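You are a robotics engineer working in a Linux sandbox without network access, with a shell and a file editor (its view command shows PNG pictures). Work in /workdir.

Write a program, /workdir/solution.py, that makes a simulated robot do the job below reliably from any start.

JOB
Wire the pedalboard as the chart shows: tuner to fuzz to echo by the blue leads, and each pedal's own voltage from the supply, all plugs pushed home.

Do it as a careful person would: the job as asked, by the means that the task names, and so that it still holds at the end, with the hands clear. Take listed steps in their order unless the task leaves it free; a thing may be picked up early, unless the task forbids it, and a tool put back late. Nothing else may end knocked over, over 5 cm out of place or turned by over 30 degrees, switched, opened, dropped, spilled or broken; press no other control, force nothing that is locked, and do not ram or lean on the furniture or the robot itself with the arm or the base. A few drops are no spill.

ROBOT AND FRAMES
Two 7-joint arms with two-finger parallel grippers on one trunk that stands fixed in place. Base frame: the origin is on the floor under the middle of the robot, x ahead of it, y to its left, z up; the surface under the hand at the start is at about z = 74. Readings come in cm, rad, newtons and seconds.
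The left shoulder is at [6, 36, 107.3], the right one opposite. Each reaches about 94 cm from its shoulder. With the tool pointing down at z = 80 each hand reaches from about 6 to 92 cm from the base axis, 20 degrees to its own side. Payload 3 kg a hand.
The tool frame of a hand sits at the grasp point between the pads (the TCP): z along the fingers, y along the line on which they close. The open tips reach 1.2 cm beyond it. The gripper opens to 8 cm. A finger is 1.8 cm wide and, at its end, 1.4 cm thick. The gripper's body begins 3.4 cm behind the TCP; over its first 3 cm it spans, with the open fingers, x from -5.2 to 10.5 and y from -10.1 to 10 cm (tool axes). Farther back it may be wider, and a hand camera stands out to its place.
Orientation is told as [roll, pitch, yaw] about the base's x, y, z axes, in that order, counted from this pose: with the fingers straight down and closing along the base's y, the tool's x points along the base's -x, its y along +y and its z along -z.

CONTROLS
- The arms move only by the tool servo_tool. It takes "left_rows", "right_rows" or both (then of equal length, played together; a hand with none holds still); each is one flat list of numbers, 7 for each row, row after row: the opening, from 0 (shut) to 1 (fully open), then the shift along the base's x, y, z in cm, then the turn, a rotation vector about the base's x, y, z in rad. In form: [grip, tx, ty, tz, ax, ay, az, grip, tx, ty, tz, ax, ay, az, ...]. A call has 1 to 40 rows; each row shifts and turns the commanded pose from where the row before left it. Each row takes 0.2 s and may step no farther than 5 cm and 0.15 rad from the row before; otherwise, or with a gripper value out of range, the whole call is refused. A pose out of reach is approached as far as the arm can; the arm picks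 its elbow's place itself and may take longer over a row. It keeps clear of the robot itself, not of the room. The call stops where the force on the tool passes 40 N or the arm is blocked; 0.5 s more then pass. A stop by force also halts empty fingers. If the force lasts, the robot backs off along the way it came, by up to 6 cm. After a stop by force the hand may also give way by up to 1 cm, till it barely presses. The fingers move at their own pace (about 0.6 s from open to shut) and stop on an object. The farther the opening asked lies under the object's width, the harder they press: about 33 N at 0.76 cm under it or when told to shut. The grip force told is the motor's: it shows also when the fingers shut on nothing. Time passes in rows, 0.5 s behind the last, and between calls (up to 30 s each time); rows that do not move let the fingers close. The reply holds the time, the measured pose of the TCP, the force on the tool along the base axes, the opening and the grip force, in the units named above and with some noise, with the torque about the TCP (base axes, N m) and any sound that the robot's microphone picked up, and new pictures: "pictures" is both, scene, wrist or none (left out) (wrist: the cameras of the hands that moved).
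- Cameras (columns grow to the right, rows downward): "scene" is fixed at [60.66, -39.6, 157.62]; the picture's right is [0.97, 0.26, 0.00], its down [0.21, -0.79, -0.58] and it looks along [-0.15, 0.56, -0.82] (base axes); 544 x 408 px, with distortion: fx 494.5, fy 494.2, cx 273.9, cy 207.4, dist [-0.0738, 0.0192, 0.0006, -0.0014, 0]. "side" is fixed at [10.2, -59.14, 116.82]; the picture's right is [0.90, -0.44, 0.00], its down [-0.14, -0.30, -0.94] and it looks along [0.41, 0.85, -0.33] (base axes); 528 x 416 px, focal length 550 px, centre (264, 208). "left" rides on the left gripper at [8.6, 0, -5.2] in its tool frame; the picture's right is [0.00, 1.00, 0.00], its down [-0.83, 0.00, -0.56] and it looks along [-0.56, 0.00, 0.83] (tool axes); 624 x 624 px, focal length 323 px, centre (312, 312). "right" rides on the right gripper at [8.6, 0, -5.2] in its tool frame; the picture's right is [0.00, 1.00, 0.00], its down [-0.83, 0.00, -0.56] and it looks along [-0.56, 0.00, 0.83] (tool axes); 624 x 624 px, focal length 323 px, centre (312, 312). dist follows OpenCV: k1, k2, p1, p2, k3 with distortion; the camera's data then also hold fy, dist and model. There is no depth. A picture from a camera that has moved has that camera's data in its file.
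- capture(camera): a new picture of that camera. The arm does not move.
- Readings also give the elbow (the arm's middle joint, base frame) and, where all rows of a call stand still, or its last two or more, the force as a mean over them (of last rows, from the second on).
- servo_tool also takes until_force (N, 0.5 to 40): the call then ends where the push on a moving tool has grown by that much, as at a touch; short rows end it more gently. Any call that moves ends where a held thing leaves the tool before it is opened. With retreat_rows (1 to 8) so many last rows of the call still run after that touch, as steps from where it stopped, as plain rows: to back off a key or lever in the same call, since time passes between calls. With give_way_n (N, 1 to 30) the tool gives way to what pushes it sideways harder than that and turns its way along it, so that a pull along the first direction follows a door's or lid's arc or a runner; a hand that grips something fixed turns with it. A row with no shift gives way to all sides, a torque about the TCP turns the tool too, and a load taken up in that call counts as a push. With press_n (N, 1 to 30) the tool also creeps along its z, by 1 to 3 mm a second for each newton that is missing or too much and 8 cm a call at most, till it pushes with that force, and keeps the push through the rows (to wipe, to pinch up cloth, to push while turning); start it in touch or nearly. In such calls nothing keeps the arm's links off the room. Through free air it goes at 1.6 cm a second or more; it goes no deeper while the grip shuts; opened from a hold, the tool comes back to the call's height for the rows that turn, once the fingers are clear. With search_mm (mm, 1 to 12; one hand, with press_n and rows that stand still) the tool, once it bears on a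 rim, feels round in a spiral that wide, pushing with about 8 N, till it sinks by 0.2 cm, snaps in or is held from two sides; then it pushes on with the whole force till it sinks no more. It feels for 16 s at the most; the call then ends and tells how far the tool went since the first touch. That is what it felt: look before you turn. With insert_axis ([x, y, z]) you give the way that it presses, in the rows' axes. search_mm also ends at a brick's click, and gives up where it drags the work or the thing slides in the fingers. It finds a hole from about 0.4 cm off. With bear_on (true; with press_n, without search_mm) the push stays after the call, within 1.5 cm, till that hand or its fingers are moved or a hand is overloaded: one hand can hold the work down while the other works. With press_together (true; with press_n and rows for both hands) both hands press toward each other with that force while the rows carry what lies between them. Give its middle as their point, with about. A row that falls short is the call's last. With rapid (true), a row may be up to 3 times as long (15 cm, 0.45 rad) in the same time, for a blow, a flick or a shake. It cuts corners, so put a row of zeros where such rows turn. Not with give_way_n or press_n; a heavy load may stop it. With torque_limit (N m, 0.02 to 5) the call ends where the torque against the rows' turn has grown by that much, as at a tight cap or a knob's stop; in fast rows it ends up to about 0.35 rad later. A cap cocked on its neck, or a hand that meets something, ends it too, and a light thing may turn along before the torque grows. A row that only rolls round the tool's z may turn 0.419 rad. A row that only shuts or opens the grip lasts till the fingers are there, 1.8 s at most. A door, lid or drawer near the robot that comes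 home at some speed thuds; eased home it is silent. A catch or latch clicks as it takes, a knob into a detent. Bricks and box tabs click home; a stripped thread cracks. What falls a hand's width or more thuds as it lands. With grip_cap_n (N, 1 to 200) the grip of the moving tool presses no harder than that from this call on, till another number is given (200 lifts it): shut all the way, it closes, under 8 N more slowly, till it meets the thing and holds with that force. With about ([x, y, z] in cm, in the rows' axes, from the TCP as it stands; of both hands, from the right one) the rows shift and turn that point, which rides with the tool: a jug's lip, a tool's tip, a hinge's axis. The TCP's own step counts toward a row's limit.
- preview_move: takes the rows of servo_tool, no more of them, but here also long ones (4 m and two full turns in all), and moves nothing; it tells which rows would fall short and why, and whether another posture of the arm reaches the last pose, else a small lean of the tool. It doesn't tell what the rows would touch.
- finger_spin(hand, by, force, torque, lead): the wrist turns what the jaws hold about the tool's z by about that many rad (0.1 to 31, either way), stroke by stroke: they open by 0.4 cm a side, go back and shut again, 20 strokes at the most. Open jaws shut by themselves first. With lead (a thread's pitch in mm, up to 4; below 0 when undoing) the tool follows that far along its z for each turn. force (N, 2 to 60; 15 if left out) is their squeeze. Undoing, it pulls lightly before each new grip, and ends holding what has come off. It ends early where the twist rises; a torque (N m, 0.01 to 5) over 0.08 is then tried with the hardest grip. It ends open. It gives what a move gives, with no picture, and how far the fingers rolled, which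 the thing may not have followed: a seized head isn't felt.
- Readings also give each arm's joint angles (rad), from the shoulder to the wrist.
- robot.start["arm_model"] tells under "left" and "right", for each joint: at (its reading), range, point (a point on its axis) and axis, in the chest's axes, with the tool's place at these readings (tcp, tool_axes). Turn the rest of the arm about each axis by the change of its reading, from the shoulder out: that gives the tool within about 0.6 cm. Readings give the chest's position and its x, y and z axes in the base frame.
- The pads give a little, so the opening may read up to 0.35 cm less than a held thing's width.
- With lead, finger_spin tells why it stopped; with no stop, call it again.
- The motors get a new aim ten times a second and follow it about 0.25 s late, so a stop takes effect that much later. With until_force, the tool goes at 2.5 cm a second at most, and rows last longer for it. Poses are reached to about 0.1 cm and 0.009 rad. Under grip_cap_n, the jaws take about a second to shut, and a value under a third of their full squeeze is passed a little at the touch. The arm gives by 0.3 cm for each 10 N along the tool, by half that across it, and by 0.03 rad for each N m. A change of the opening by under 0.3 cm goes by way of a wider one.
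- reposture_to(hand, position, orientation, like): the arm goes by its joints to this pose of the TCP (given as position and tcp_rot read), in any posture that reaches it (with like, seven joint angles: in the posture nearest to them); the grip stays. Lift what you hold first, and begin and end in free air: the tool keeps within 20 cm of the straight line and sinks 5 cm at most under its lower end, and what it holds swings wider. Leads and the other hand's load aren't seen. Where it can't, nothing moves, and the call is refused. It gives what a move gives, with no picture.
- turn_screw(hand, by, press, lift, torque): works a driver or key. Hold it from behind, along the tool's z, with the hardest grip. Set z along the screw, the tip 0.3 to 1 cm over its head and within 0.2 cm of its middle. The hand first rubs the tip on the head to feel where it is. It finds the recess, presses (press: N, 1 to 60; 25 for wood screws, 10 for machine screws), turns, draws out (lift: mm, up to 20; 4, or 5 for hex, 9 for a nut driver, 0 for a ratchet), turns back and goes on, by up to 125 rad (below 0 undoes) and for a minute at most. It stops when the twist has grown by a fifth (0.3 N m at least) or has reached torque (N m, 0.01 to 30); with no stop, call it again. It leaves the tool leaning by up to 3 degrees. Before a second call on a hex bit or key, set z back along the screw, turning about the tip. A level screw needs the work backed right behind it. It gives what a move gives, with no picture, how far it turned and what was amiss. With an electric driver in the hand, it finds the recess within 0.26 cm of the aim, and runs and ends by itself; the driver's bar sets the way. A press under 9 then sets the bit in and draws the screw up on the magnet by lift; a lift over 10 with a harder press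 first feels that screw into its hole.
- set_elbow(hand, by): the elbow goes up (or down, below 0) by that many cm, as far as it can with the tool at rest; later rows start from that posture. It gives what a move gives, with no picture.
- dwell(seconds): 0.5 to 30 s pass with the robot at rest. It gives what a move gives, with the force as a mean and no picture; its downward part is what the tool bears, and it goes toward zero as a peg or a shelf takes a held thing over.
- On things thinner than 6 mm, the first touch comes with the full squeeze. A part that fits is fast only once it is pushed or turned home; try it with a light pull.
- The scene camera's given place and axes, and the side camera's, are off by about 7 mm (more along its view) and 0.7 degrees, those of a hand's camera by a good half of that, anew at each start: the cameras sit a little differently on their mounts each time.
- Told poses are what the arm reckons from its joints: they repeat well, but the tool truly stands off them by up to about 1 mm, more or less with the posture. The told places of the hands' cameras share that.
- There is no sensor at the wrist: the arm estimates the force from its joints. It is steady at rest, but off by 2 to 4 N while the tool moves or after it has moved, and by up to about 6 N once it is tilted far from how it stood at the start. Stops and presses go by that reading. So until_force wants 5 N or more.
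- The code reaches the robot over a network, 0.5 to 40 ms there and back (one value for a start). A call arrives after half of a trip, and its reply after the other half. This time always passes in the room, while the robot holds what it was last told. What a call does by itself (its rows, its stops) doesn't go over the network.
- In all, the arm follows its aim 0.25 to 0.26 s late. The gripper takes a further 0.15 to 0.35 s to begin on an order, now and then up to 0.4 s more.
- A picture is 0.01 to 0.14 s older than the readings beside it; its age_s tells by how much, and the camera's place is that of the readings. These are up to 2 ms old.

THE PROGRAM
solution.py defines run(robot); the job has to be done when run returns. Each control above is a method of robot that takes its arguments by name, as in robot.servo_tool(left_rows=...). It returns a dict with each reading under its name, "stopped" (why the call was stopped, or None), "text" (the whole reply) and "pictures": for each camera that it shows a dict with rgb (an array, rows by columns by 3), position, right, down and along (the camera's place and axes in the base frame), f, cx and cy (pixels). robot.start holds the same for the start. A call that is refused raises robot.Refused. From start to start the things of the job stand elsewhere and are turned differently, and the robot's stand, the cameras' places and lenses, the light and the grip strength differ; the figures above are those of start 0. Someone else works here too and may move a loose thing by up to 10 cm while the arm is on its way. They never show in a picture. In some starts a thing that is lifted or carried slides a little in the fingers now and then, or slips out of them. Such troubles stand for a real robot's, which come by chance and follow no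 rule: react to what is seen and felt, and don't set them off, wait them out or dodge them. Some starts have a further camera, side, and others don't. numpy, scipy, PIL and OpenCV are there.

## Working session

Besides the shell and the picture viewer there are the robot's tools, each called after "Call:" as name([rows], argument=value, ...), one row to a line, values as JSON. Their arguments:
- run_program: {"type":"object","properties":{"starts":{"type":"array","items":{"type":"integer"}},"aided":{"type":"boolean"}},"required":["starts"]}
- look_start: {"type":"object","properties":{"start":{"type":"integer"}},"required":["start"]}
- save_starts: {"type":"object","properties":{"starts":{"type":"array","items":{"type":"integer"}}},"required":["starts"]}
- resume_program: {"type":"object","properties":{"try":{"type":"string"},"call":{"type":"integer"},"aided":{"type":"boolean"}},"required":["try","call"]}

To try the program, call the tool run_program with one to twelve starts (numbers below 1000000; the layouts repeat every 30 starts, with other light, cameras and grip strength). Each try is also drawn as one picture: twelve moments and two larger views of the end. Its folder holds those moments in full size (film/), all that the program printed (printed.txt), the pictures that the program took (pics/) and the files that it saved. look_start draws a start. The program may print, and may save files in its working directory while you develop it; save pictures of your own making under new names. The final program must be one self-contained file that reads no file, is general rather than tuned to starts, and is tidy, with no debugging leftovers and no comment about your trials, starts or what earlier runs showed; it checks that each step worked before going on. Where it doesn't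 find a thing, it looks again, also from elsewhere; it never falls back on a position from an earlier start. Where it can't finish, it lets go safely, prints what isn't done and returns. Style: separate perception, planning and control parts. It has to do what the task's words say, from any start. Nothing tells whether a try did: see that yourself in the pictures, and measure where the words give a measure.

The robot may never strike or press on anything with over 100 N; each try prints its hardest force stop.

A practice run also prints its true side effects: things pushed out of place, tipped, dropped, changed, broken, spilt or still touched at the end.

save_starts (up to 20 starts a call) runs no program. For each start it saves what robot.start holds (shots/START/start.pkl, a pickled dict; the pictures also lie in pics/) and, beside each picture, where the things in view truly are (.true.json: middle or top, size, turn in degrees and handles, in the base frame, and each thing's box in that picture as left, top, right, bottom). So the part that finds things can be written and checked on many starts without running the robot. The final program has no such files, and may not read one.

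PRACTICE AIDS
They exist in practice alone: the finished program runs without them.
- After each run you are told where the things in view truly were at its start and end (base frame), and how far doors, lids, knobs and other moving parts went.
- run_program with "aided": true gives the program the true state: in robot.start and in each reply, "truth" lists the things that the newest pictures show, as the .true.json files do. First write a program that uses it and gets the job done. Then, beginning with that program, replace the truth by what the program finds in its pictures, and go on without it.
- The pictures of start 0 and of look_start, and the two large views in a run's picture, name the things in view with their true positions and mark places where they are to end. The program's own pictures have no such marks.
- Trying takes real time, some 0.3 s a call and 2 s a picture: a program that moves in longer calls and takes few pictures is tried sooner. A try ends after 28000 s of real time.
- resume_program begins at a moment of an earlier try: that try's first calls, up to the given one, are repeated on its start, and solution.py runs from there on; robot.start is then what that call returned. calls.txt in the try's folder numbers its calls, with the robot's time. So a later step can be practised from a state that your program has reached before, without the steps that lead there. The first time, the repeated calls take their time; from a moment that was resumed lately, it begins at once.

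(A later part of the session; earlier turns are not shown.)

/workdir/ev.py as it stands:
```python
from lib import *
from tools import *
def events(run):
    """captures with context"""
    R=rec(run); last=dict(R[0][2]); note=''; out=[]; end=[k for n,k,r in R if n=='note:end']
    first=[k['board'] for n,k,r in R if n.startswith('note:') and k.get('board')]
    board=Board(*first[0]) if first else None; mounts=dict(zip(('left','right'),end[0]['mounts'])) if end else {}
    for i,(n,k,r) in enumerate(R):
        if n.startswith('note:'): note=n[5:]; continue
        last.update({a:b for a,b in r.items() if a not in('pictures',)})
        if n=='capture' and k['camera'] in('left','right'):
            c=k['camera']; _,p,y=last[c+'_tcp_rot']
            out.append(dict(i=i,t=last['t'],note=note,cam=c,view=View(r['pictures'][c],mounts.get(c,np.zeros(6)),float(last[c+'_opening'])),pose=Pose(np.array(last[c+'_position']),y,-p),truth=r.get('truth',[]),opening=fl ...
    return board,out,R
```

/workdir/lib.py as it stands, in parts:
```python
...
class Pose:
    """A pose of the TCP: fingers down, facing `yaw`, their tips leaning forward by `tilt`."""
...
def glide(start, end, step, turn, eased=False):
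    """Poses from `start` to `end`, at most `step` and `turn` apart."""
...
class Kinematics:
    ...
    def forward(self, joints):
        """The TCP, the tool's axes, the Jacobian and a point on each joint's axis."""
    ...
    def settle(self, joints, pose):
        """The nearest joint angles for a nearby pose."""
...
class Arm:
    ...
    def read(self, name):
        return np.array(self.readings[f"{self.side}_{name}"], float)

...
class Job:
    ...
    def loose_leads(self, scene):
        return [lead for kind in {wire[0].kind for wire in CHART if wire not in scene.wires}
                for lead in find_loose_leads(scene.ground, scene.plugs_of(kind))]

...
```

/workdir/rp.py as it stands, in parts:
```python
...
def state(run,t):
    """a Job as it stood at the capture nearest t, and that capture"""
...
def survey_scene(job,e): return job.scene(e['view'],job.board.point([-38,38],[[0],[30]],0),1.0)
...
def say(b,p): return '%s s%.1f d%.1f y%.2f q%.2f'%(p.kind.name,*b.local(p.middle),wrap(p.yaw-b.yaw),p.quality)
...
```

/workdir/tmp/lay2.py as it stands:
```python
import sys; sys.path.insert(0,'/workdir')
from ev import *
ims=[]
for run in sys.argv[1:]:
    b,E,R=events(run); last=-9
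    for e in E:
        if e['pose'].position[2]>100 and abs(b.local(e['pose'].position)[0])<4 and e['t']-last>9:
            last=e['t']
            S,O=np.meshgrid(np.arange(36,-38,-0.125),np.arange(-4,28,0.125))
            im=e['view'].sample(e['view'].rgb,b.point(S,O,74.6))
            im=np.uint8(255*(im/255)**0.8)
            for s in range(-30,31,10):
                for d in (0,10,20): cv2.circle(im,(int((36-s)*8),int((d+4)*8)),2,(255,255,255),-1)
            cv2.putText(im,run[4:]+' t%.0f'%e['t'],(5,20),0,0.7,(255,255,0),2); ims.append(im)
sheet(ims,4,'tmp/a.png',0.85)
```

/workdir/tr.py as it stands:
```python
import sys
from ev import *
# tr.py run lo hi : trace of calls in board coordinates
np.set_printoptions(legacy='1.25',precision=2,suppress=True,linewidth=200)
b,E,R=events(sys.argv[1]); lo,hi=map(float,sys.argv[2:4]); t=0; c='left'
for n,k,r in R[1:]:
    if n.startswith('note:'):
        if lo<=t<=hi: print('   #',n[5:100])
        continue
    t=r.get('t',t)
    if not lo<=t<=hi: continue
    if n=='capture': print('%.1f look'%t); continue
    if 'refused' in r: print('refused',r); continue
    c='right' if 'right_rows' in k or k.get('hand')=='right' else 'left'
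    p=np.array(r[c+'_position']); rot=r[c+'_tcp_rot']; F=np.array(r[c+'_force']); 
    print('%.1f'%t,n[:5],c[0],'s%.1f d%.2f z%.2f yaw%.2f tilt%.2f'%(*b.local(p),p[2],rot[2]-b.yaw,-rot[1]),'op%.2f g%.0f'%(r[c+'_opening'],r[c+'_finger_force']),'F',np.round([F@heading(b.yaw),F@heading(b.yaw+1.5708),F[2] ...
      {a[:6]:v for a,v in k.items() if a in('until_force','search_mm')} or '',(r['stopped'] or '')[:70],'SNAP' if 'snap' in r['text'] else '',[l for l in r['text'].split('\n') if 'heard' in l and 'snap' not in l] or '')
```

Call:
run_program(starts=[14,0,19,25,26,9], aided=true)

```text
start 14: the program ran to its end; ended at 705 s after 315 calls; force stops 0; side effects: none; picture: runs/030_start14/film.png
truly, at the start (base frame, cm): blue patch lead middle [51.8, 15.6, 74.3]; patch plug middle [49.0, 26.8, 74.7], turned 3.0 degrees; patch plug middle [53.2, 27.1, 74.7], turned 3.0 degrees; blue patch lead middle [69.0, 15.7, 74.3]; patch plug middle [65.7, 4.7, 74.7], turned 153.0 degrees; patch plug middle [62.0, 6.6, 74.7], turned 153.0 degrees; black power lead middle [63.6, 24.4, 74.3]; power plug middle [61.0, 34.5, 74.5], turned 3.0 degrees; power plug middle [65.2, 34.7, 74.5], turned 3.0 degrees; black power lead middle [63.5, 4.6, 74.5]; power plug middle [62.5, -5.6, 74.5], turned 165.0 degrees; power plug middle [58.4, -4.5, 74.5], turned 165.0 degrees; door lever middle [33.9, 60.1, 102.1], turned to -0.0 degrees (shut 0.0, open 40.0); small valve middle [63.4, -13.4, 78.2], turned -30.0 degrees; fuse middle [57.5, -13.4, 76.0], turned -90.0 degrees; rectifier valve middle [69.2, -13.4, 79.4], turned -65.0 degrees
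truly, at the end (base frame, cm): blue patch lead middle [60.0, 33.9, 76.0]; patch plug middle [71.1, 36.7, 77.8], turned -90.0 degrees; patch plug middle [71.2, 31.5, 77.8], turned -90.0 degrees; blue patch lead middle [60.6, 16.6, 76.0]; patch plug middle [71.2, 24.3, 77.8], turned -90.0 degrees; patch plug middle [71.2, 9.1, 77.8], turned -90.0 degrees; black power lead middle [60.9, 20.9, 75.9]; power plug middle [70.5, 27.9, 77.8], turned -90.0 degrees; power plug middle [70.6, 14.7, 77.8], turned -90.0 degrees; black power lead middle [60.9, 12.6, 76.1]; power plug middle [70.6, 18.7, 77.8], turned -90.0 degrees; power plug middle [70.6, 5.5, 77.8], turned -90.0 degrees; door lever middle [33.9, 60.1, 102.1], turned to -0.0 degrees (shut 0.0, open 40.0); pilot bulb middle [57.5, -18.6, 76.5], turned -90.0 degrees; small valve middle [63.4, -18.6, 78.2], turned -70.0 degrees; fuse middle [57.5, -13.4, 76.0], turned -90.0 degrees
truly, parts that move: door lever turns from 0 (shut) to 40 (open) degrees: -0 at the start, -0 to -0 on the way, -0 at the end
27 black>LAY left
72 Dragging a blue lead into the open left
101 Dragging a blue lead into the open left
135 black cord to LAY left
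183 blue>fuzz in left
235 blue>tuner out left
254   hold [-1.2  -0.07  0.51  0.01  0.53]
274 blue>LAY left
288 Trouble: something is in the way of the fingers
304 blue>LAY left
318 Trouble: something is in the way of the fingers
334 black cord to LAY left
348 Trouble: the fingers shut to 0.00 cm, not to 0.38 cm
361 blue>LAY left
375 Trouble: something is in the way of the fingers
390 Dragging a blue lead into the open left
412 blue>echo in left
477 blue>fuzz out left
515 black>supply 9 V left
569 black>fuzz 9 V left
599 black>supply 18 V left
652 black>echo 18 V left
696   seats [ 0.07  0.01  0.11  0.01  0.06  0.08  0.01 -0.02]
705 The pedalboard is wired.
real 1505 cpu 112 {'reposture_to': 27, 'servo_tool': 1194, 'capture': 108, 'dwell': 59} 8

start 0: the program ran to its end; ended at 273 s after 120 calls; force stops 0; side effects: none; picture: runs/030_start0/film.png
truly, at the start (base frame, cm): blue patch lead middle [43.2, 17.2, 74.3]; patch plug middle [39.0, 28.0, 74.7], turned 10.0 degrees; patch plug middle [43.2, 28.7, 74.7], turned 11.0 degrees; blue patch lead middle [48.1, 3.1, 74.4]; patch plug middle [50.8, -8.1, 74.7], turned -176.0 degrees; patch plug middle [46.7, -8.4, 74.7], turned -176.0 degrees; black power lead middle [51.3, 13.9, 74.3]; power plug middle [47.4, 23.6, 74.5], turned 10.0 degrees; power plug middle [51.6, 24.3, 74.5], turned 10.0 degrees; black power lead middle [37.8, 9.6, 74.3]; power plug middle [44.4, 1.5, 74.5], turned -152.0 degrees; power plug middle [40.7, -0.4, 74.5], turned -152.0 degrees; door lever middle [23.9, 55.1, 102.1], turned to -0.0 degrees (shut 0.0, open 40.0); pedalboard middle [64.5, 12.9, 77.9], turned -99.0 degrees; small valve middle [53.4, -18.4, 78.2], turned -30.0 degrees; fuse middle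 [47.5, -18.4, 76.0], turned -90.0 degrees
truly, at the end (base frame, cm): blue patch lead middle [46.6, 11.0, 76.0]; patch plug middle [58.3, 17.1, 77.8], turned -99.0 degrees; patch plug middle [56.0, 2.0, 77.8], turned -99.0 degrees; blue patch lead middle [33.5, -5.2, 73.9]; patch plug middle [45.5, -2.8, 74.7], turned -89.0 degrees; patch plug middle [43.8, -10.9, 74.7], turned -100.0 degrees; black power lead middle [40.1, 28.3, 74.5]; power plug middle [50.9, 26.3, 74.7], turned 75.0 degrees; power plug middle [48.8, 24.7, 74.6], turned 71.0 degrees; black power lead middle [37.3, 7.9, 74.3]; power plug middle [45.3, -0.2, 74.6], turned -144.0 degrees; power plug middle [40.8, -0.8, 74.5], turned -137.0 degrees; fuse middle [47.5, -18.4, 76.0], turned -90.0 degrees; door lever middle [23.9, 55.1, 102.1], turned to -0.0 degrees (shut 0.0, open 40.0); small valve middle [53.4, -18.4, 78.2], turned -30.0 degrees; pilot bulb middle [47.5, -23.6, 76.5], turned -90.0 degrees
truly, parts that move: door lever turns from 0 (shut) to 40 (open) degrees: -0 at the start, -0 to -0 on the way, -0 at the end
21 blue cord to LAY left
65 black>LAY left
114 blue>echo in left
165 blue>fuzz out left
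194 black cord to LAY left
250 black>supply 9 V right
269 Trouble: the plug is not where it was seen
273 Trouble: the right arm has no posture for this move
273 Trouble: the right arm has no posture for this move
273 Trouble: the right arm has no posture for this move
273 Trouble: the right arm has no posture for this move
273 Trouble: the right arm has no posture for this move
real 590 cpu 46 {'reposture_to': 19, 'servo_tool': 443, 'capture': 38, 'dwell': 40} 2

start 19: the program ran to its end; ended at 642 s after 275 calls; force stops 0; side effects: none; picture: runs/030_start19/film.png
truly, at the start (base frame, cm): blue patch lead middle [60.0, 14.0, 74.5]; patch plug middle [56.1, 25.1, 74.7], turned 8.0 degrees; patch plug middle [60.1, 25.4, 74.7], turned 10.0 degrees; blue patch lead middle [65.0, 5.4, 74.5]; patch plug middle [66.3, -6.2, 74.7], turned 178.0 degrees; patch plug middle [62.0, -5.6, 74.7], turned 176.0 degrees; black power lead middle [64.6, 23.7, 74.3]; power plug middle [62.8, 34.0, 74.5], turned -2.0 degrees; power plug middle [67.0, 33.8, 74.5], turned -2.0 degrees; black power lead middle [55.4, 14.5, 74.4]; power plug middle [57.3, 4.9, 74.6], turned 174.0 degrees; power plug middle [53.8, 3.7, 74.5], turned -176.0 degrees; door lever middle [38.9, 55.1, 102.1], turned to -0.0 degrees (shut 0.0, open 40.0); rectifier valve middle [74.2, -18.4, 79.4], turned -65.0 degrees; small valve middle [68.4, -18.4, 78.2], turned -30.0 degrees; small valve middle [68.4, -23.6, 78.2], turned -70.0 degrees
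truly, at the end (base frame, cm): blue patch lead middle [60.5, 4.9, 76.0]; patch plug middle [70.6, 13.3, 77.8], turned -86.0 degrees; patch plug middle [71.6, -1.8, 77.8], turned -87.0 degrees; blue patch lead middle [58.9, 22.4, 76.3]; patch plug middle [70.2, 20.5, 77.8], turned 94.0 degrees; patch plug middle [69.8, 25.7, 77.8], turned 94.0 degrees; black power lead middle [61.1, 0.9, 76.2]; power plug middle [70.4, 7.7, 77.8], turned -87.0 degrees; power plug middle [71.2, -5.4, 77.8], turned -86.0 degrees; black power lead middle [60.6, 9.4, 76.2]; power plug middle [70.7, 3.7, 77.8], turned 94.0 degrees; power plug middle [69.8, 16.9, 77.8], turned 94.0 degrees; door lever middle [38.9, 55.1, 102.1], turned to -0.0 degrees (shut 0.0, open 40.0); pilot bulb middle [62.5, -23.6, 76.5], turned -90.0 degrees; door middle [10.0, 55.1, 99.9], turned to 0.0 degrees (shut 0.0, open 100.0); fuse middle [62.5, -18.4, 76.0], turned -90.0 degrees
truly, parts that move: door lever turns from 0 (shut) to 40 (open) degrees: -0 at the start, -0 to -0 on the way, -0 at the end; door turns from 0 (shut) to 100 (open) degrees: 0 at the start, 0 to 0 on the way, 0 at the end
17 blue cord to LAY left
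60 blue cord to LAY left
110 blue>echo in left
160 blue>fuzz out left
193 black cord to LAY left
253 black cord to LAY left
311 black>supply 9 V left
368 black>fuzz 9 V left
402 blue>LAY left
455 black>supply 18 V left
509 black>echo 18 V left
538 blue>fuzz in left
593 blue>tuner out left
632   seats [-0.04 -0.02  0.09  0.07  0.06  0.12  0.05  0.12]
642 The pedalboard is wired.
real 1503 cpu 74 {'servo_tool': 1236, 'capture': 75, 'dwell': 86, 'reposture_to': 23} 8

start 25: the program ran to its end; ended at 461 s after 217 calls; force stops 0; side effects: none; picture: runs/030_start25/film.png
truly, at the start (base frame, cm): blue patch lead middle [53.1, 9.5, 74.3]; patch plug middle [49.9, 20.6, 74.7], turned 5.0 degrees; patch plug middle [54.1, 21.1, 74.7], turned 5.0 degrees; blue patch lead middle [62.8, 9.6, 74.4]; patch plug middle [62.7, -1.8, 74.7], turned 169.0 degrees; patch plug middle [58.5, -1.2, 74.7], turned 169.0 degrees; black power lead middle [63.0, 22.6, 74.3]; power plug middle [56.4, 31.0, 74.5], turned 32.0 degrees; power plug middle [60.3, 32.5, 74.5], turned 26.0 degrees; black power lead middle [50.2, 9.2, 74.4]; power plug middle [50.6, -1.0, 74.6], turned 168.0 degrees; power plug middle [47.2, -0.9, 74.5], turned 175.0 degrees; door lever middle [33.9, 55.1, 102.1], turned to -0.0 degrees (shut 0.0, open 40.0); rectifier valve middle [69.2, -18.4, 79.4], turned -65.0 degrees; small valve middle [63.4, -18.4, 78.2], turned -30.0 degrees; small valve middle [63.4, -23.6, 78.2], turned -70.0 degrees
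truly, at the end (base frame, cm): blue patch lead middle [56.9, 10.8, 76.0]; patch plug middle [68.2, 17.4, 77.8], turned -95.0 degrees; patch plug middle [66.8, 2.3, 77.8], turned -96.0 degrees; blue patch lead middle [43.6, -4.6, 68.2]; patch plug middle [56.6, -7.6, 74.7], turned 76.0 degrees; patch plug middle [43.8, -4.5, 51.3], turned 172.0 degrees; black power lead middle [57.7, 15.4, 76.0]; power plug middle [67.9, 21.1, 77.8], turned -94.0 degrees; power plug middle [66.7, 7.9, 77.8], turned -95.0 degrees; black power lead middle [56.9, 6.5, 76.3]; power plug middle [65.9, -1.2, 77.8], turned 85.0 degrees; power plug middle [67.1, 11.9, 77.8], turned 85.0 degrees; small valve middle [63.4, -18.4, 78.2], turned -30.0 degrees; fuse middle [57.5, -18.4, 76.0], turned -90.0 degrees; rectifier valve middle [69.2, -18.4, 79.4], turned -65.0 degrees; pilot bulb middle [57.5, -23.6, 76.5], turned -90.0 degrees
truly, parts that move: door lever turns from 0 (shut) to 40 (open) degrees: -0 at the start, -0 to -0 on the way, -0 at the end
18 black>LAY left
64 blue cord to LAY left
91 Trouble: the left hand did not get there: out of reach
108 blue>echo in left
146   hold [-1.17  0.    0.44 -0.09  0.55]
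161 blue>fuzz out left
195 black cord to LAY left
254 black>supply 9 V left
307 black>fuzz 9 V left
342 black>supply 18 V left
394 black>echo 18 V left
432 Trouble: no loose lead can be taken
440 Trouble: no loose lead can be taken
446 Trouble: no loose lead can be taken
454 Trouble: no loose lead can be taken
461 Trouble: no loose lead can be taken
real 1092 cpu 57 {'reposture_to': 17, 'servo_tool': 889, 'capture': 76, 'dwell': 45} 6

start 26: the program ran to its end; ended at 576 s after 245 calls; force stops 0; side effects: none; picture: runs/030_start26/film.png
truly, at the start (base frame, cm): blue patch lead middle [59.7, 21.6, 74.7]; patch plug middle [54.9, 31.6, 74.7], turned 20.0 degrees; patch plug middle [58.7, 33.3, 74.7], turned 20.0 degrees; blue patch lead middle [64.8, 4.0, 74.3]; patch plug middle [67.5, -7.3, 74.7], turned -176.0 degrees; patch plug middle [63.4, -7.4, 74.7], turned -178.0 degrees; black power lead middle [59.4, 14.7, 74.5]; power plug middle [63.1, 25.2, 74.5], turned -29.0 degrees; power plug middle [67.2, 21.2, 74.5], turned -34.0 degrees; black power lead middle [57.2, 11.0, 74.3]; power plug middle [56.3, 1.4, 74.5], turned 159.0 degrees; power plug middle [54.6, 0.5, 74.5], turned 174.0 degrees; door lever middle [38.9, 55.1, 102.1], turned to -0.0 degrees (shut 0.0, open 40.0); rectifier valve middle [74.2, -18.4, 79.4], turned -65.0 degrees; small valve middle [68.4, -18.4, 78.2], turned -30.0 degrees; small valve middle [68.4, -23.6, 78.2], turned -70.0 degrees
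truly, at the end (base frame, cm): blue patch lead middle [62.0, 23.1, 76.1]; patch plug middle [73.1, 24.4, 77.8], turned -93.0 degrees; patch plug middle [72.9, 19.2, 77.8], turned -92.0 degrees; blue patch lead middle [61.7, 4.9, 76.0]; patch plug middle [72.6, 11.9, 77.8], turned -92.0 degrees; patch plug middle [71.9, -3.2, 77.8], turned -93.0 degrees; black power lead middle [62.2, 9.6, 76.1]; power plug middle [72.1, 15.6, 77.8], turned -92.0 degrees; power plug middle [71.5, 2.4, 77.8], turned -93.0 degrees; black power lead middle [61.8, 0.8, 76.0]; power plug middle [71.7, 6.4, 77.8], turned -92.0 degrees; power plug middle [71.1, -6.8, 77.9], turned -93.0 degrees; door lever middle [38.9, 55.1, 102.1], turned to -0.0 degrees (shut 0.0, open 40.0); pilot bulb middle [62.5, -23.6, 76.5], turned -90.0 degrees; door middle [10.0, 55.1, 99.9], turned to 0.0 degrees (shut 0.0, open 100.0); fuse middle [62.5, -18.4, 76.0], turned -90.0 degrees
truly, parts that move: door lever turns from 0 (shut) to 40 (open) degrees: -0 at the start, -0 to -0 on the way, -0 at the end; door turns from 0 (shut) to 100 (open) degrees: 0 at the start, 0 to 0 on the way, 0 at the end
17 blue>LAY left
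62 blue cord to LAY left
111 blue>fuzz out left
158 blue>echo in left
189 black cord to LAY left
242 black>supply 9 V left
300 black>fuzz 9 V left
330 blue>fuzz in left
386 blue>tuner out left
419 black>LAY left
473 black>supply 18 V left
528 black>echo 18 V left
568   seats [ 0.08  0.    0.11  0.02  0.04  0.06 -0.02 -0.1 ]
576 The pedalboard is wired.
real 1416 cpu 68 {'servo_tool': 1184, 'capture': 65, 'dwell': 71, 'reposture_to': 18} 8

start 9: the program ran to its end; ended at 437 s after 201 calls; force stops 0; side effects: none; picture: runs/030_start9/film.png
truly, at the start (base frame, cm): blue patch lead middle [36.4, 18.7, 74.3]; patch plug middle [39.0, 30.1, 74.7], turned -21.0 degrees; patch plug middle [42.5, 28.4, 74.7], turned -22.0 degrees; blue patch lead middle [51.0, 8.9, 74.5]; patch plug middle [52.7, -2.6, 74.7], turned 178.0 degrees; patch plug middle [48.6, -2.4, 74.7], turned 177.0 degrees; black power lead middle [47.3, 12.0, 74.3]; power plug middle [47.7, 22.1, 74.5], turned -13.0 degrees; power plug middle [51.4, 21.9, 74.5], turned -16.0 degrees; black power lead middle [41.8, 6.5, 74.4]; power plug middle [44.8, -3.2, 74.5], turned -173.0 degrees; power plug middle [41.1, -4.1, 74.5], turned -175.0 degrees; door lever middle [23.9, 55.1, 102.1], turned to -0.0 degrees (shut 0.0, open 40.0); rectifier valve middle [59.2, -18.4, 79.4], turned -65.0 degrees; small valve middle [53.4, -18.4, 78.2], turned -30.0 degrees; power valve middle [65.0, -18.4, 78.7], turned -50.0 degrees
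truly, at the end (base frame, cm): blue patch lead middle [45.0, 19.1, 76.0]; patch plug middle [55.5, 23.8, 77.8], turned -80.0 degrees; patch plug middle [56.4, 18.7, 77.8], turned -80.0 degrees; blue patch lead middle [48.6, 2.1, 76.0]; patch plug middle [57.7, 11.6, 77.8], turned -80.0 degrees; patch plug middle [60.3, -3.4, 77.8], turned -80.0 degrees; black power lead middle [48.1, 6.6, 76.0]; power plug middle [56.4, 15.0, 77.8], turned -79.0 degrees; power plug middle [58.7, 2.0, 77.8], turned -80.0 degrees; black power lead middle [49.6, -2.1, 76.1]; power plug middle [58.0, 6.0, 77.8], turned -80.0 degrees; power plug middle [60.3, -7.0, 77.8], turned -80.0 degrees; door lever middle [23.9, 55.1, 102.1], turned to -0.0 degrees (shut 0.0, open 40.0); small valve middle [53.4, -23.6, 78.2], turned -70.0 degrees; pilot bulb middle [47.5, -23.6, 76.5], turned -90.0 degrees; small valve middle [53.4, -18.4, 78.2], turned -30.0 degrees
truly, parts that move: door lever turns from 0 (shut) to 40 (open) degrees: -0 at the start, -0 to -0 on the way, -0 at the end
19 black>LAY left
71 blue>echo in left
125 blue>fuzz out left
140   hold [-1.72  0.06  0.48  0.01  0.58]
154 black>supply 9 V left
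209 black>fuzz 9 V left
239 black>supply 18 V left
299 black>echo 18 V left
332 blue>fuzz in left
376   hold [-1.34  0.07  0.58 -0.    0.57]
390 blue>tuner out left
409   hold [-1.17  0.06  0.5  -0.    0.6 ]
430   seats [ 0.   -0.02 -0.08 -0.04 -0.06 -0.03 -0.1  -0.2 ]
437 The pedalboard is wired.
real 1032 cpu 50 {'reposture_to': 21, 'servo_tool': 842, 'capture': 71, 'dwell': 48} 8
```

```bash
cd /workdir; python tr.py 030_start0 245 280; python tr.py 030_start25 60 110; python tmp/lay2.py 030_start0 030_start25
```

```text
246.0 servo l s14.1 d14.05 z100.97 yaw0.00 tilt-0.15 op7.99 g0 F [-1 -1  1]    
246.0 look
249.6 servo l s-14.0 d14.02 z101.01 yaw-0.00 tilt-0.15 op7.99 g0 F [-2  1  1]    
249.6 look
   # Taking a black plug to supply 9 V with the right hand.
254.9 servo l s15.6 d18.90 z110.99 yaw0.15 tilt0.00 op7.99 g0 F [ 0  0 -1]    
257.2 servo r s-24.0 d13.06 z88.99 yaw0.50 tilt0.24 op7.99 g0 F [-1  1 -2]    
257.2 look
259.4 servo r s-18.1 d8.93 z87.06 yaw0.00 tilt0.11 op7.99 g0 F [-1 -2 -2]    
259.4 look
260.7 servo r s-12.0 d13.04 z87.99 yaw-0.30 tilt0.25 op7.99 g0 F [ 1 -2 -2]    
260.7 look
262.5 servo r s-12.0 d12.01 z86.95 yaw0.50 tilt0.25 op7.99 g0 F [ 0 -1 -1]    
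262.5 look
263.7 servo r s-6.0 d11.97 z88.01 yaw0.09 tilt0.24 op7.99 g0 F [ 0 -1  1]    
263.7 look
269.1 servo r s-15.2 d19.24 z87.07 yaw2.77 tilt0.00 op2.72 g0 F [0 1 0]    
269.1 look
   # Trouble: the plug is not where it was seen
273.4 servo r s-15.2 d19.23 z96.02 yaw2.77 tilt0.01 op7.96 g0 F [ 1 -1 -3] {'until_': 7.0}   
   # Trouble: the right arm has no posture for this move
   # Trouble: the right arm has no posture for this move
   # Trouble: the right arm has no posture for this move
   # Trouble: the right arm has no posture for this move
   # Trouble: the right arm has no posture for this move
   # end
60.9 servo l s13.8 d9.97 z75.74 yaw-0.00 tilt-0.00 op1.86 g0 F [ 0 -1  1]    
62.6 servo l s13.7 d10.05 z86.96 yaw-0.00 tilt-0.00 op1.86 g0 F [ 0 -1 -2]    
64.2 servo l s-0.0 d12.00 z101.11 yaw-0.00 tilt-0.15 op8.00 g0 F [-1  0  0]    
64.2 look
   # Taking a blue cord to a better place with the left hand.
75.4 repos l s0.0 d12.01 z101.10 yaw-0.00 tilt-0.15 op8.00 g0 F [ 0 -1  0]    
76.8 servo l s1.3 d6.43 z86.94 yaw-0.10 tilt-0.00 op2.54 g0 F [ 1  0 -1]    
78.0 servo l s1.3 d6.39 z80.12 yaw-0.10 tilt-0.00 op2.54 g0 F [0 0 0]    
81.5 servo l s1.3 d6.37 z75.35 yaw-0.10 tilt0.00 op2.54 g0 F [1 0 2] {'until_': 8.0}   
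82.6 servo l s1.3 d6.37 z75.35 yaw-0.10 tilt0.00 op0.43 g27 F [1 0 1]    
86.5 servo l s8.8 d14.03 z108.43 yaw-0.10 tilt0.50 op0.43 g27 F [-1  0 -4]    
90.8 servo l s-22.4 d16.42 z108.38 yaw1.44 tilt0.50 op0.43 g27 F [ 1  0 -1]    
   # Trouble: the left hand did not get there: out of reach
94.8 servo l s-24.2 d27.61 z79.05 yaw1.54 tilt0.01 op0.43 g27 F [0 0 1]    
97.3 servo l s-24.2 d27.54 z75.77 yaw1.53 tilt-0.00 op0.43 g27 F [-1  1  2] {'until_': 7.0}   
98.4 servo l s-24.1 d27.53 z75.77 yaw1.54 tilt-0.00 op1.33 g0 F [0 1 2]    
100.1 servo l s-24.1 d27.53 z86.97 yaw1.54 tilt-0.00 op1.33 g0 F [ 0  0 -1]    
103.0 servo l s2.7 d12.09 z101.11 yaw-0.00 tilt-0.15 op8.00 g0 F [ 0 -2  0]    
103.0 look
105.4 servo l s16.7 d13.94 z100.91 yaw0.00 tilt-0.14 op8.00 g0 F [ 1 -3 -1]    
105.4 look
108.2 servo l s-11.3 d14.06 z100.97 yaw-0.00 tilt-0.15 op8.00 g0 F [1 1 1]    
108.2 look
   # Taking a blue plug to echo in with the left hand.
```

View /workdir/tmp/a.png

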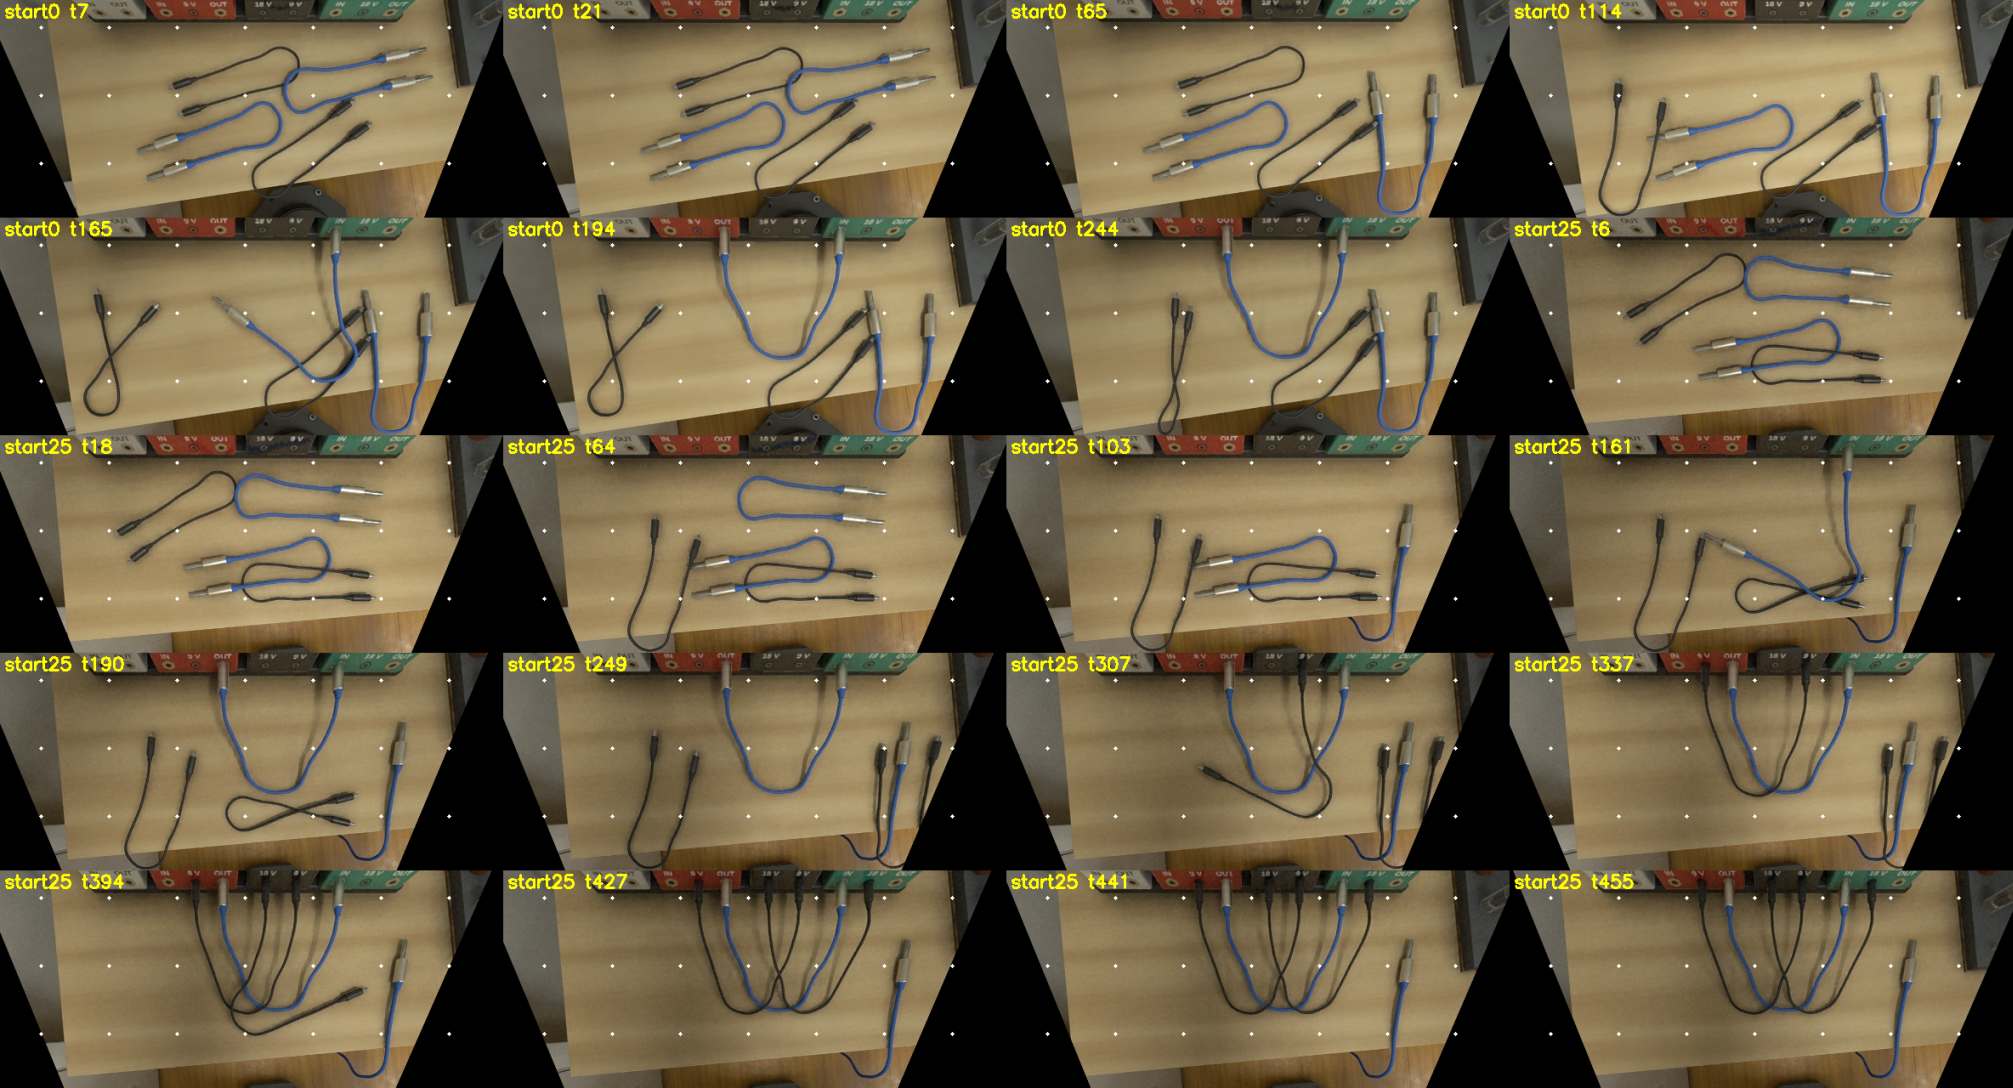

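```bash
cd /workdir && cat > tmp/d30.py <<'EOF'
import sys; sys.path.insert(0,'/workdir')
from rp import *
b,E,R=events('030_start25')
for n,k,r in R:
    if r and 86<r.get('t',0)<91 and n=='servo_tool':
        rows=np.reshape(k['left_rows'],(-1,7)); print(rows[:,1:4].sum(0),rows[:,4:].sum(0)); print(r['text'][:900]); print()
for a in ('030_start25:427','030_start25:432','030_start25:103','030_start0:244','030_start0:246','030_start0:249.6'):
    run,t=a.split(':'); job,e=state(run,float(t)); sc=survey_scene(job,e); b=job.board; leads=job.loose_leads(sc)
    print(a,[say(b,p) for p in sc.plugs])
    for l in leads: print('   ',[say(b,p) for p in l.plugs],round(l.turning,1))
job,e=state('030_start0',269.1)
b,E,R=events('030_start0')
for n,k,r in R:
    if r: job.readings.update({a:v for a,v in r.items() if a!='pictures'})
arm=job.right; K=arm.kinematics; q=arm.read('joint angles'); print(q,K.limits.T,K.forward(q)[3][3])
end=Pose(np.array([42.0,-32,111]),0.0)
for pose in glide(arm.pose,end,8,0.4):
    q=K.settle(q,pose); print(q,K.forward(q)[3][3])
EOF
python tmp/d30.py
```

```text
[-6.95  8.15 33.15] [-0.09 -0.49  0.  ]
t: 86.5
left_position: [55.28, 24.28, 108.43]
left_tcp_rot: [-0.002, -0.501, -0.19]
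left_force: [-0.7, -0.3, -3.9]
left_torque: [0.0, -0.28, -0.14]
left_opening: 0.43
left_finger_force: 27.3
left_joint angles: [-0.227, -0.358, 0.48, 2.557, 0.314, 0.417, -0.178]
left_elbow: [2.79, 31.27, 139.51]
right_position: [41.99, -31.97, 110.95]
right_tcp_rot: [0.0, 0.0, 0.0]
right_force: [-0.5, 0.5, -1.1]
right_torque: [-0.02, -0.19, -0.19]
right_opening: 8.0
right_finger_force: 0.1
right_joint angles: [0.164, -0.613, -0.045, 2.553, -0.028, 1.199, 0.136]
right_elbow: [-5.22, -38.22, 137.91]
left joints allow a turn about the tool's z of: [4.538, -2.793]
chest position: [0.03, 0.0, 107.29]
chest axes: [[1.0, 0.0, -0.0002], [0.0, 1.0, 0.0], [0.0002, 0.0, 1.0]]

[ -5.46 -32.65   0.07] [0.   0.   1.63]
t: 90.8
left_position: [50.07, -6.57, 108.38]
left_tcp_rot: [0.008, -0.501, 1.347]
left_force: [0.8, -0.3, -1.3]
left_torque: [0.09, 0.2, 0.03]
left_opening: 0.43
left_finger_force: 27.2
left_joint angles: [-1.339, -0.834, 1.819, 1.492, 0.326, 1.578, 1.84]
left_elbow: [8.09, 10.0, 127.02]
left hand out of reach, approached as far as the arm can: row 19 (row 19: the arm would meet the other arm; short by 1.0 cm and 0.052 rad)
right_position: [41.96, -31.98, 110.96]
right_tcp_rot: [0.0, 0.0, 0.0]
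right_force: [-1.0, 0.0, 0.1]
right_torque: [0.01, -0.19, -0.12]
right_opening: 8.0
right_finger_force: 0.0
right_joint angles: [0.162, -0.613, -0.045, 2.553, -0.028, 1.199, 0.136]
right_elbow: [-5.22, -38.22, 137.91]
left joints allow a turn about the tool's z of: [5.76, 0.0]
chest position: [0.0, 0.01, 107.29]
chest axes: [[1.0, -0.0001, 0.0001], [0.0001, 1.0, -0.0001], [-0.0001, 0.0001, 1.0]]

030_start25:427 ['blue s-23.8 d9.9 y-0.38 q0.60']
030_start25:432 ['blue s-22.9 d9.6 y-0.17 q0.85']
    ['blue s-22.9 d9.6 y-0.17 q0.85'] -0.0
030_start25:103 ['blue s5.4 d14.8 y1.76 q0.77', 'blue s4.7 d19.0 y1.76 q0.73', 'blue s-23.7 d9.8 y-0.36 q0.61', 'black s-17.0 d19.7 y-1.61 q0.94', 'black s13.9 d9.6 y-0.04 q0.91', 'black s-16.9 d16.3 y-1.71 q0.89', 'black s8.1 d12.7 y-0.28 q0.85']
    ['blue s4.7 d19.0 y1.76 q0.73', 'blue s5.4 d14.8 y1.76 q0.77'] 3.0
    ['black s-16.9 d16.3 y-1.71 q0.89', 'black s-17.0 d19.7 y-1.61 q0.94'] 3.3
    ['black s8.1 d12.7 y-0.28 q0.85', 'black s13.9 d9.6 y-0.04 q0.91'] -2.8
030_start0:244 ['blue s-27.1 d10.5 y-0.05 q0.71', 'blue s-18.4 d10.2 y0.18 q0.65', 'black s9.3 d11.1 y-0.17 q0.88', 'black s11.3 d9.2 y-0.06 q0.87', 'black s-15.2 d11.1 y-0.75 q0.66', 'black s-17.1 d14.9 y-0.69 q0.64', 'black s-26.4 d8.5 y-0.27 q0.60', 'black s11.3 d19.0 y2.79 q0.60']
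    ['black s9.3 d11.1 y-0.17 q0.88'] 0.0
    ['blue s-18.4 d10.2 y0.18 q0.65', 'blue s-27.1 d10.5 y-0.05 q0.71'] 2.8
030_start0:246 ['black s9.4 d11.0 y-0.19 q0.92', 'black s11.3 d9.1 y-0.09 q0.85', 'black s11.5 d18.9 y2.77 q0.68', 'black s-15.0 d11.2 y-0.78 q0.67', 'black s-17.0 d15.0 y2.94 q0.64']
    ['black s-15.0 d11.2 y-0.78 q0.67', 'black s-17.0 d15.0 y2.94 q0.64'] 2.5
    ['black s9.4 d11.0 y-0.19 q0.92', 'black s11.3 d9.1 y-0.09 q0.85'] 0.0
030_start0:249.6 ['blue s-26.6 d10.5 y-0.02 q0.85', 'blue s-18.3 d10.1 y0.18 q0.82', 'black s9.4 d11.3 y-0.15 q0.87', 'black s11.4 d9.2 y-0.01 q0.86', 'black s-17.1 d15.1 y-0.70 q0.80', 'black s11.3 d19.1 y2.79 q0.72', 'black s-15.6 d10.9 y-0.75 q0.68', 'black s11.4 d22.1 y-0.52 q0.62']
    ['black s-15.6 d10.9 y-0.75 q0.68', 'black s-17.1 d15.1 y-0.70 q0.80'] 3.2
    ['black s9.4 d11.3 y-0.15 q0.87'] -0.0
    ['black s11.4 d9.2 y-0.01 q0.86'] 0.0
    ['black s11.3 d19.1 y2.79 q0.72'] 0.0
    ['blue s-18.3 d10.1 y0.18 q0.82', 'blue s-26.6 d10.5 y-0.02 q0.85'] 3.0
[-0.72  0.38  1.61  2.38 -0.52  0.85 -1.37] [[-2.86 -1.73 -2.86  0.1  -2.86 -0.58 -3.65]
 [ 2.86  1.73  2.86  3.04  2.86  3.12  2.08]] [ 20.14 -37.41 136.69]
[-1.15  0.37  1.96  2.47 -0.45  0.87 -1.11] [ 16.52 -40.8  137.83]
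[-1.42  0.48  2.14  2.53 -0.5   0.95 -0.78] [ 14.51 -45.51 137.35]
[-1.62  0.58  2.26  2.57 -0.51  1.03 -0.48] [ 11.69 -49.33 136.56]
[-1.8   0.67  2.35  2.59 -0.51  1.11 -0.21] [  8.28 -51.94 135.7 ]
[-1.96  0.73  2.42  2.59 -0.5   1.19  0.05] [  4.73 -53.31 134.96]
[-2.12  0.77  2.47  2.57 -0.47  1.25  0.29] [  1.44 -53.5  134.48]
[-2.25  0.78  2.5   2.53 -0.45  1.31  0.52] [ -1.25 -52.74 134.38]
```

```bash
cd /workdir && python tmp/lay2.py 030_start14 && python tr.py 030_start14 274 292 && python tr.py 030_start14 334 350
```

```text
274.0 servo l s-14.0 d13.98 z101.05 yaw0.00 tilt-0.15 op7.96 g0 F [0 1 0]    
274.0 look
   # Taking a blue plug to a better place with the left hand.
283.3 servo l s-11.8 d18.50 z87.02 yaw-2.77 tilt-0.00 op2.69 g0 F [1 2 1]    
283.3 look
285.1 servo l s-10.1 d14.47 z80.04 yaw-2.40 tilt-0.01 op2.69 g0 F [1 0 0]    
288.2 servo l s-10.0 d14.44 z76.59 yaw-2.41 tilt0.01 op2.69 g0 F [1 1 2] {'until_': 8.0} stopped in row 13 (left hand): the force on the tool changed by as muc  
   # Trouble: something is in the way of the fingers
289.9 servo l s-9.9 d14.45 z86.96 yaw-2.41 tilt0.01 op2.69 g0 F [ 1  1 -1]    
334.2 servo l s-16.3 d14.05 z100.99 yaw0.00 tilt-0.15 op8.00 g0 F [0 0 0]    
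334.2 look
   # Taking a black cord to a better place with the left hand.
339.7 repos l s-16.2 d14.07 z101.02 yaw0.00 tilt-0.15 op8.00 g0 F [ 2  0 -1]    
341.2 servo l s-22.8 d26.62 z86.98 yaw-0.34 tilt0.00 op1.68 g0 F [0 0 1]    
342.4 servo l s-22.8 d26.72 z79.96 yaw-0.34 tilt-0.00 op1.68 g0 F [ 0  2 -1]    
345.8 servo l s-22.7 d26.56 z75.56 yaw-0.34 tilt-0.00 op1.68 g0 F [0 2 3] {'until_': 8.0} stopped in row 14 (left hand): the force on the tool changed by as muc  
346.6 servo l s-22.7 d26.56 z75.58 yaw-0.34 tilt-0.00 op1.64 g0 F [1 1 0]    
347.5 servo l s-22.7 d26.56 z75.61 yaw-0.34 tilt-0.00 op0.00 g20 F [2 2 0]    
348.5 servo l s-22.7 d26.56 z75.61 yaw-0.34 tilt-0.00 op1.72 g0 F [2 1 0]    
   # Trouble: the fingers shut to 0.00 cm, not to 0.38 cm
```

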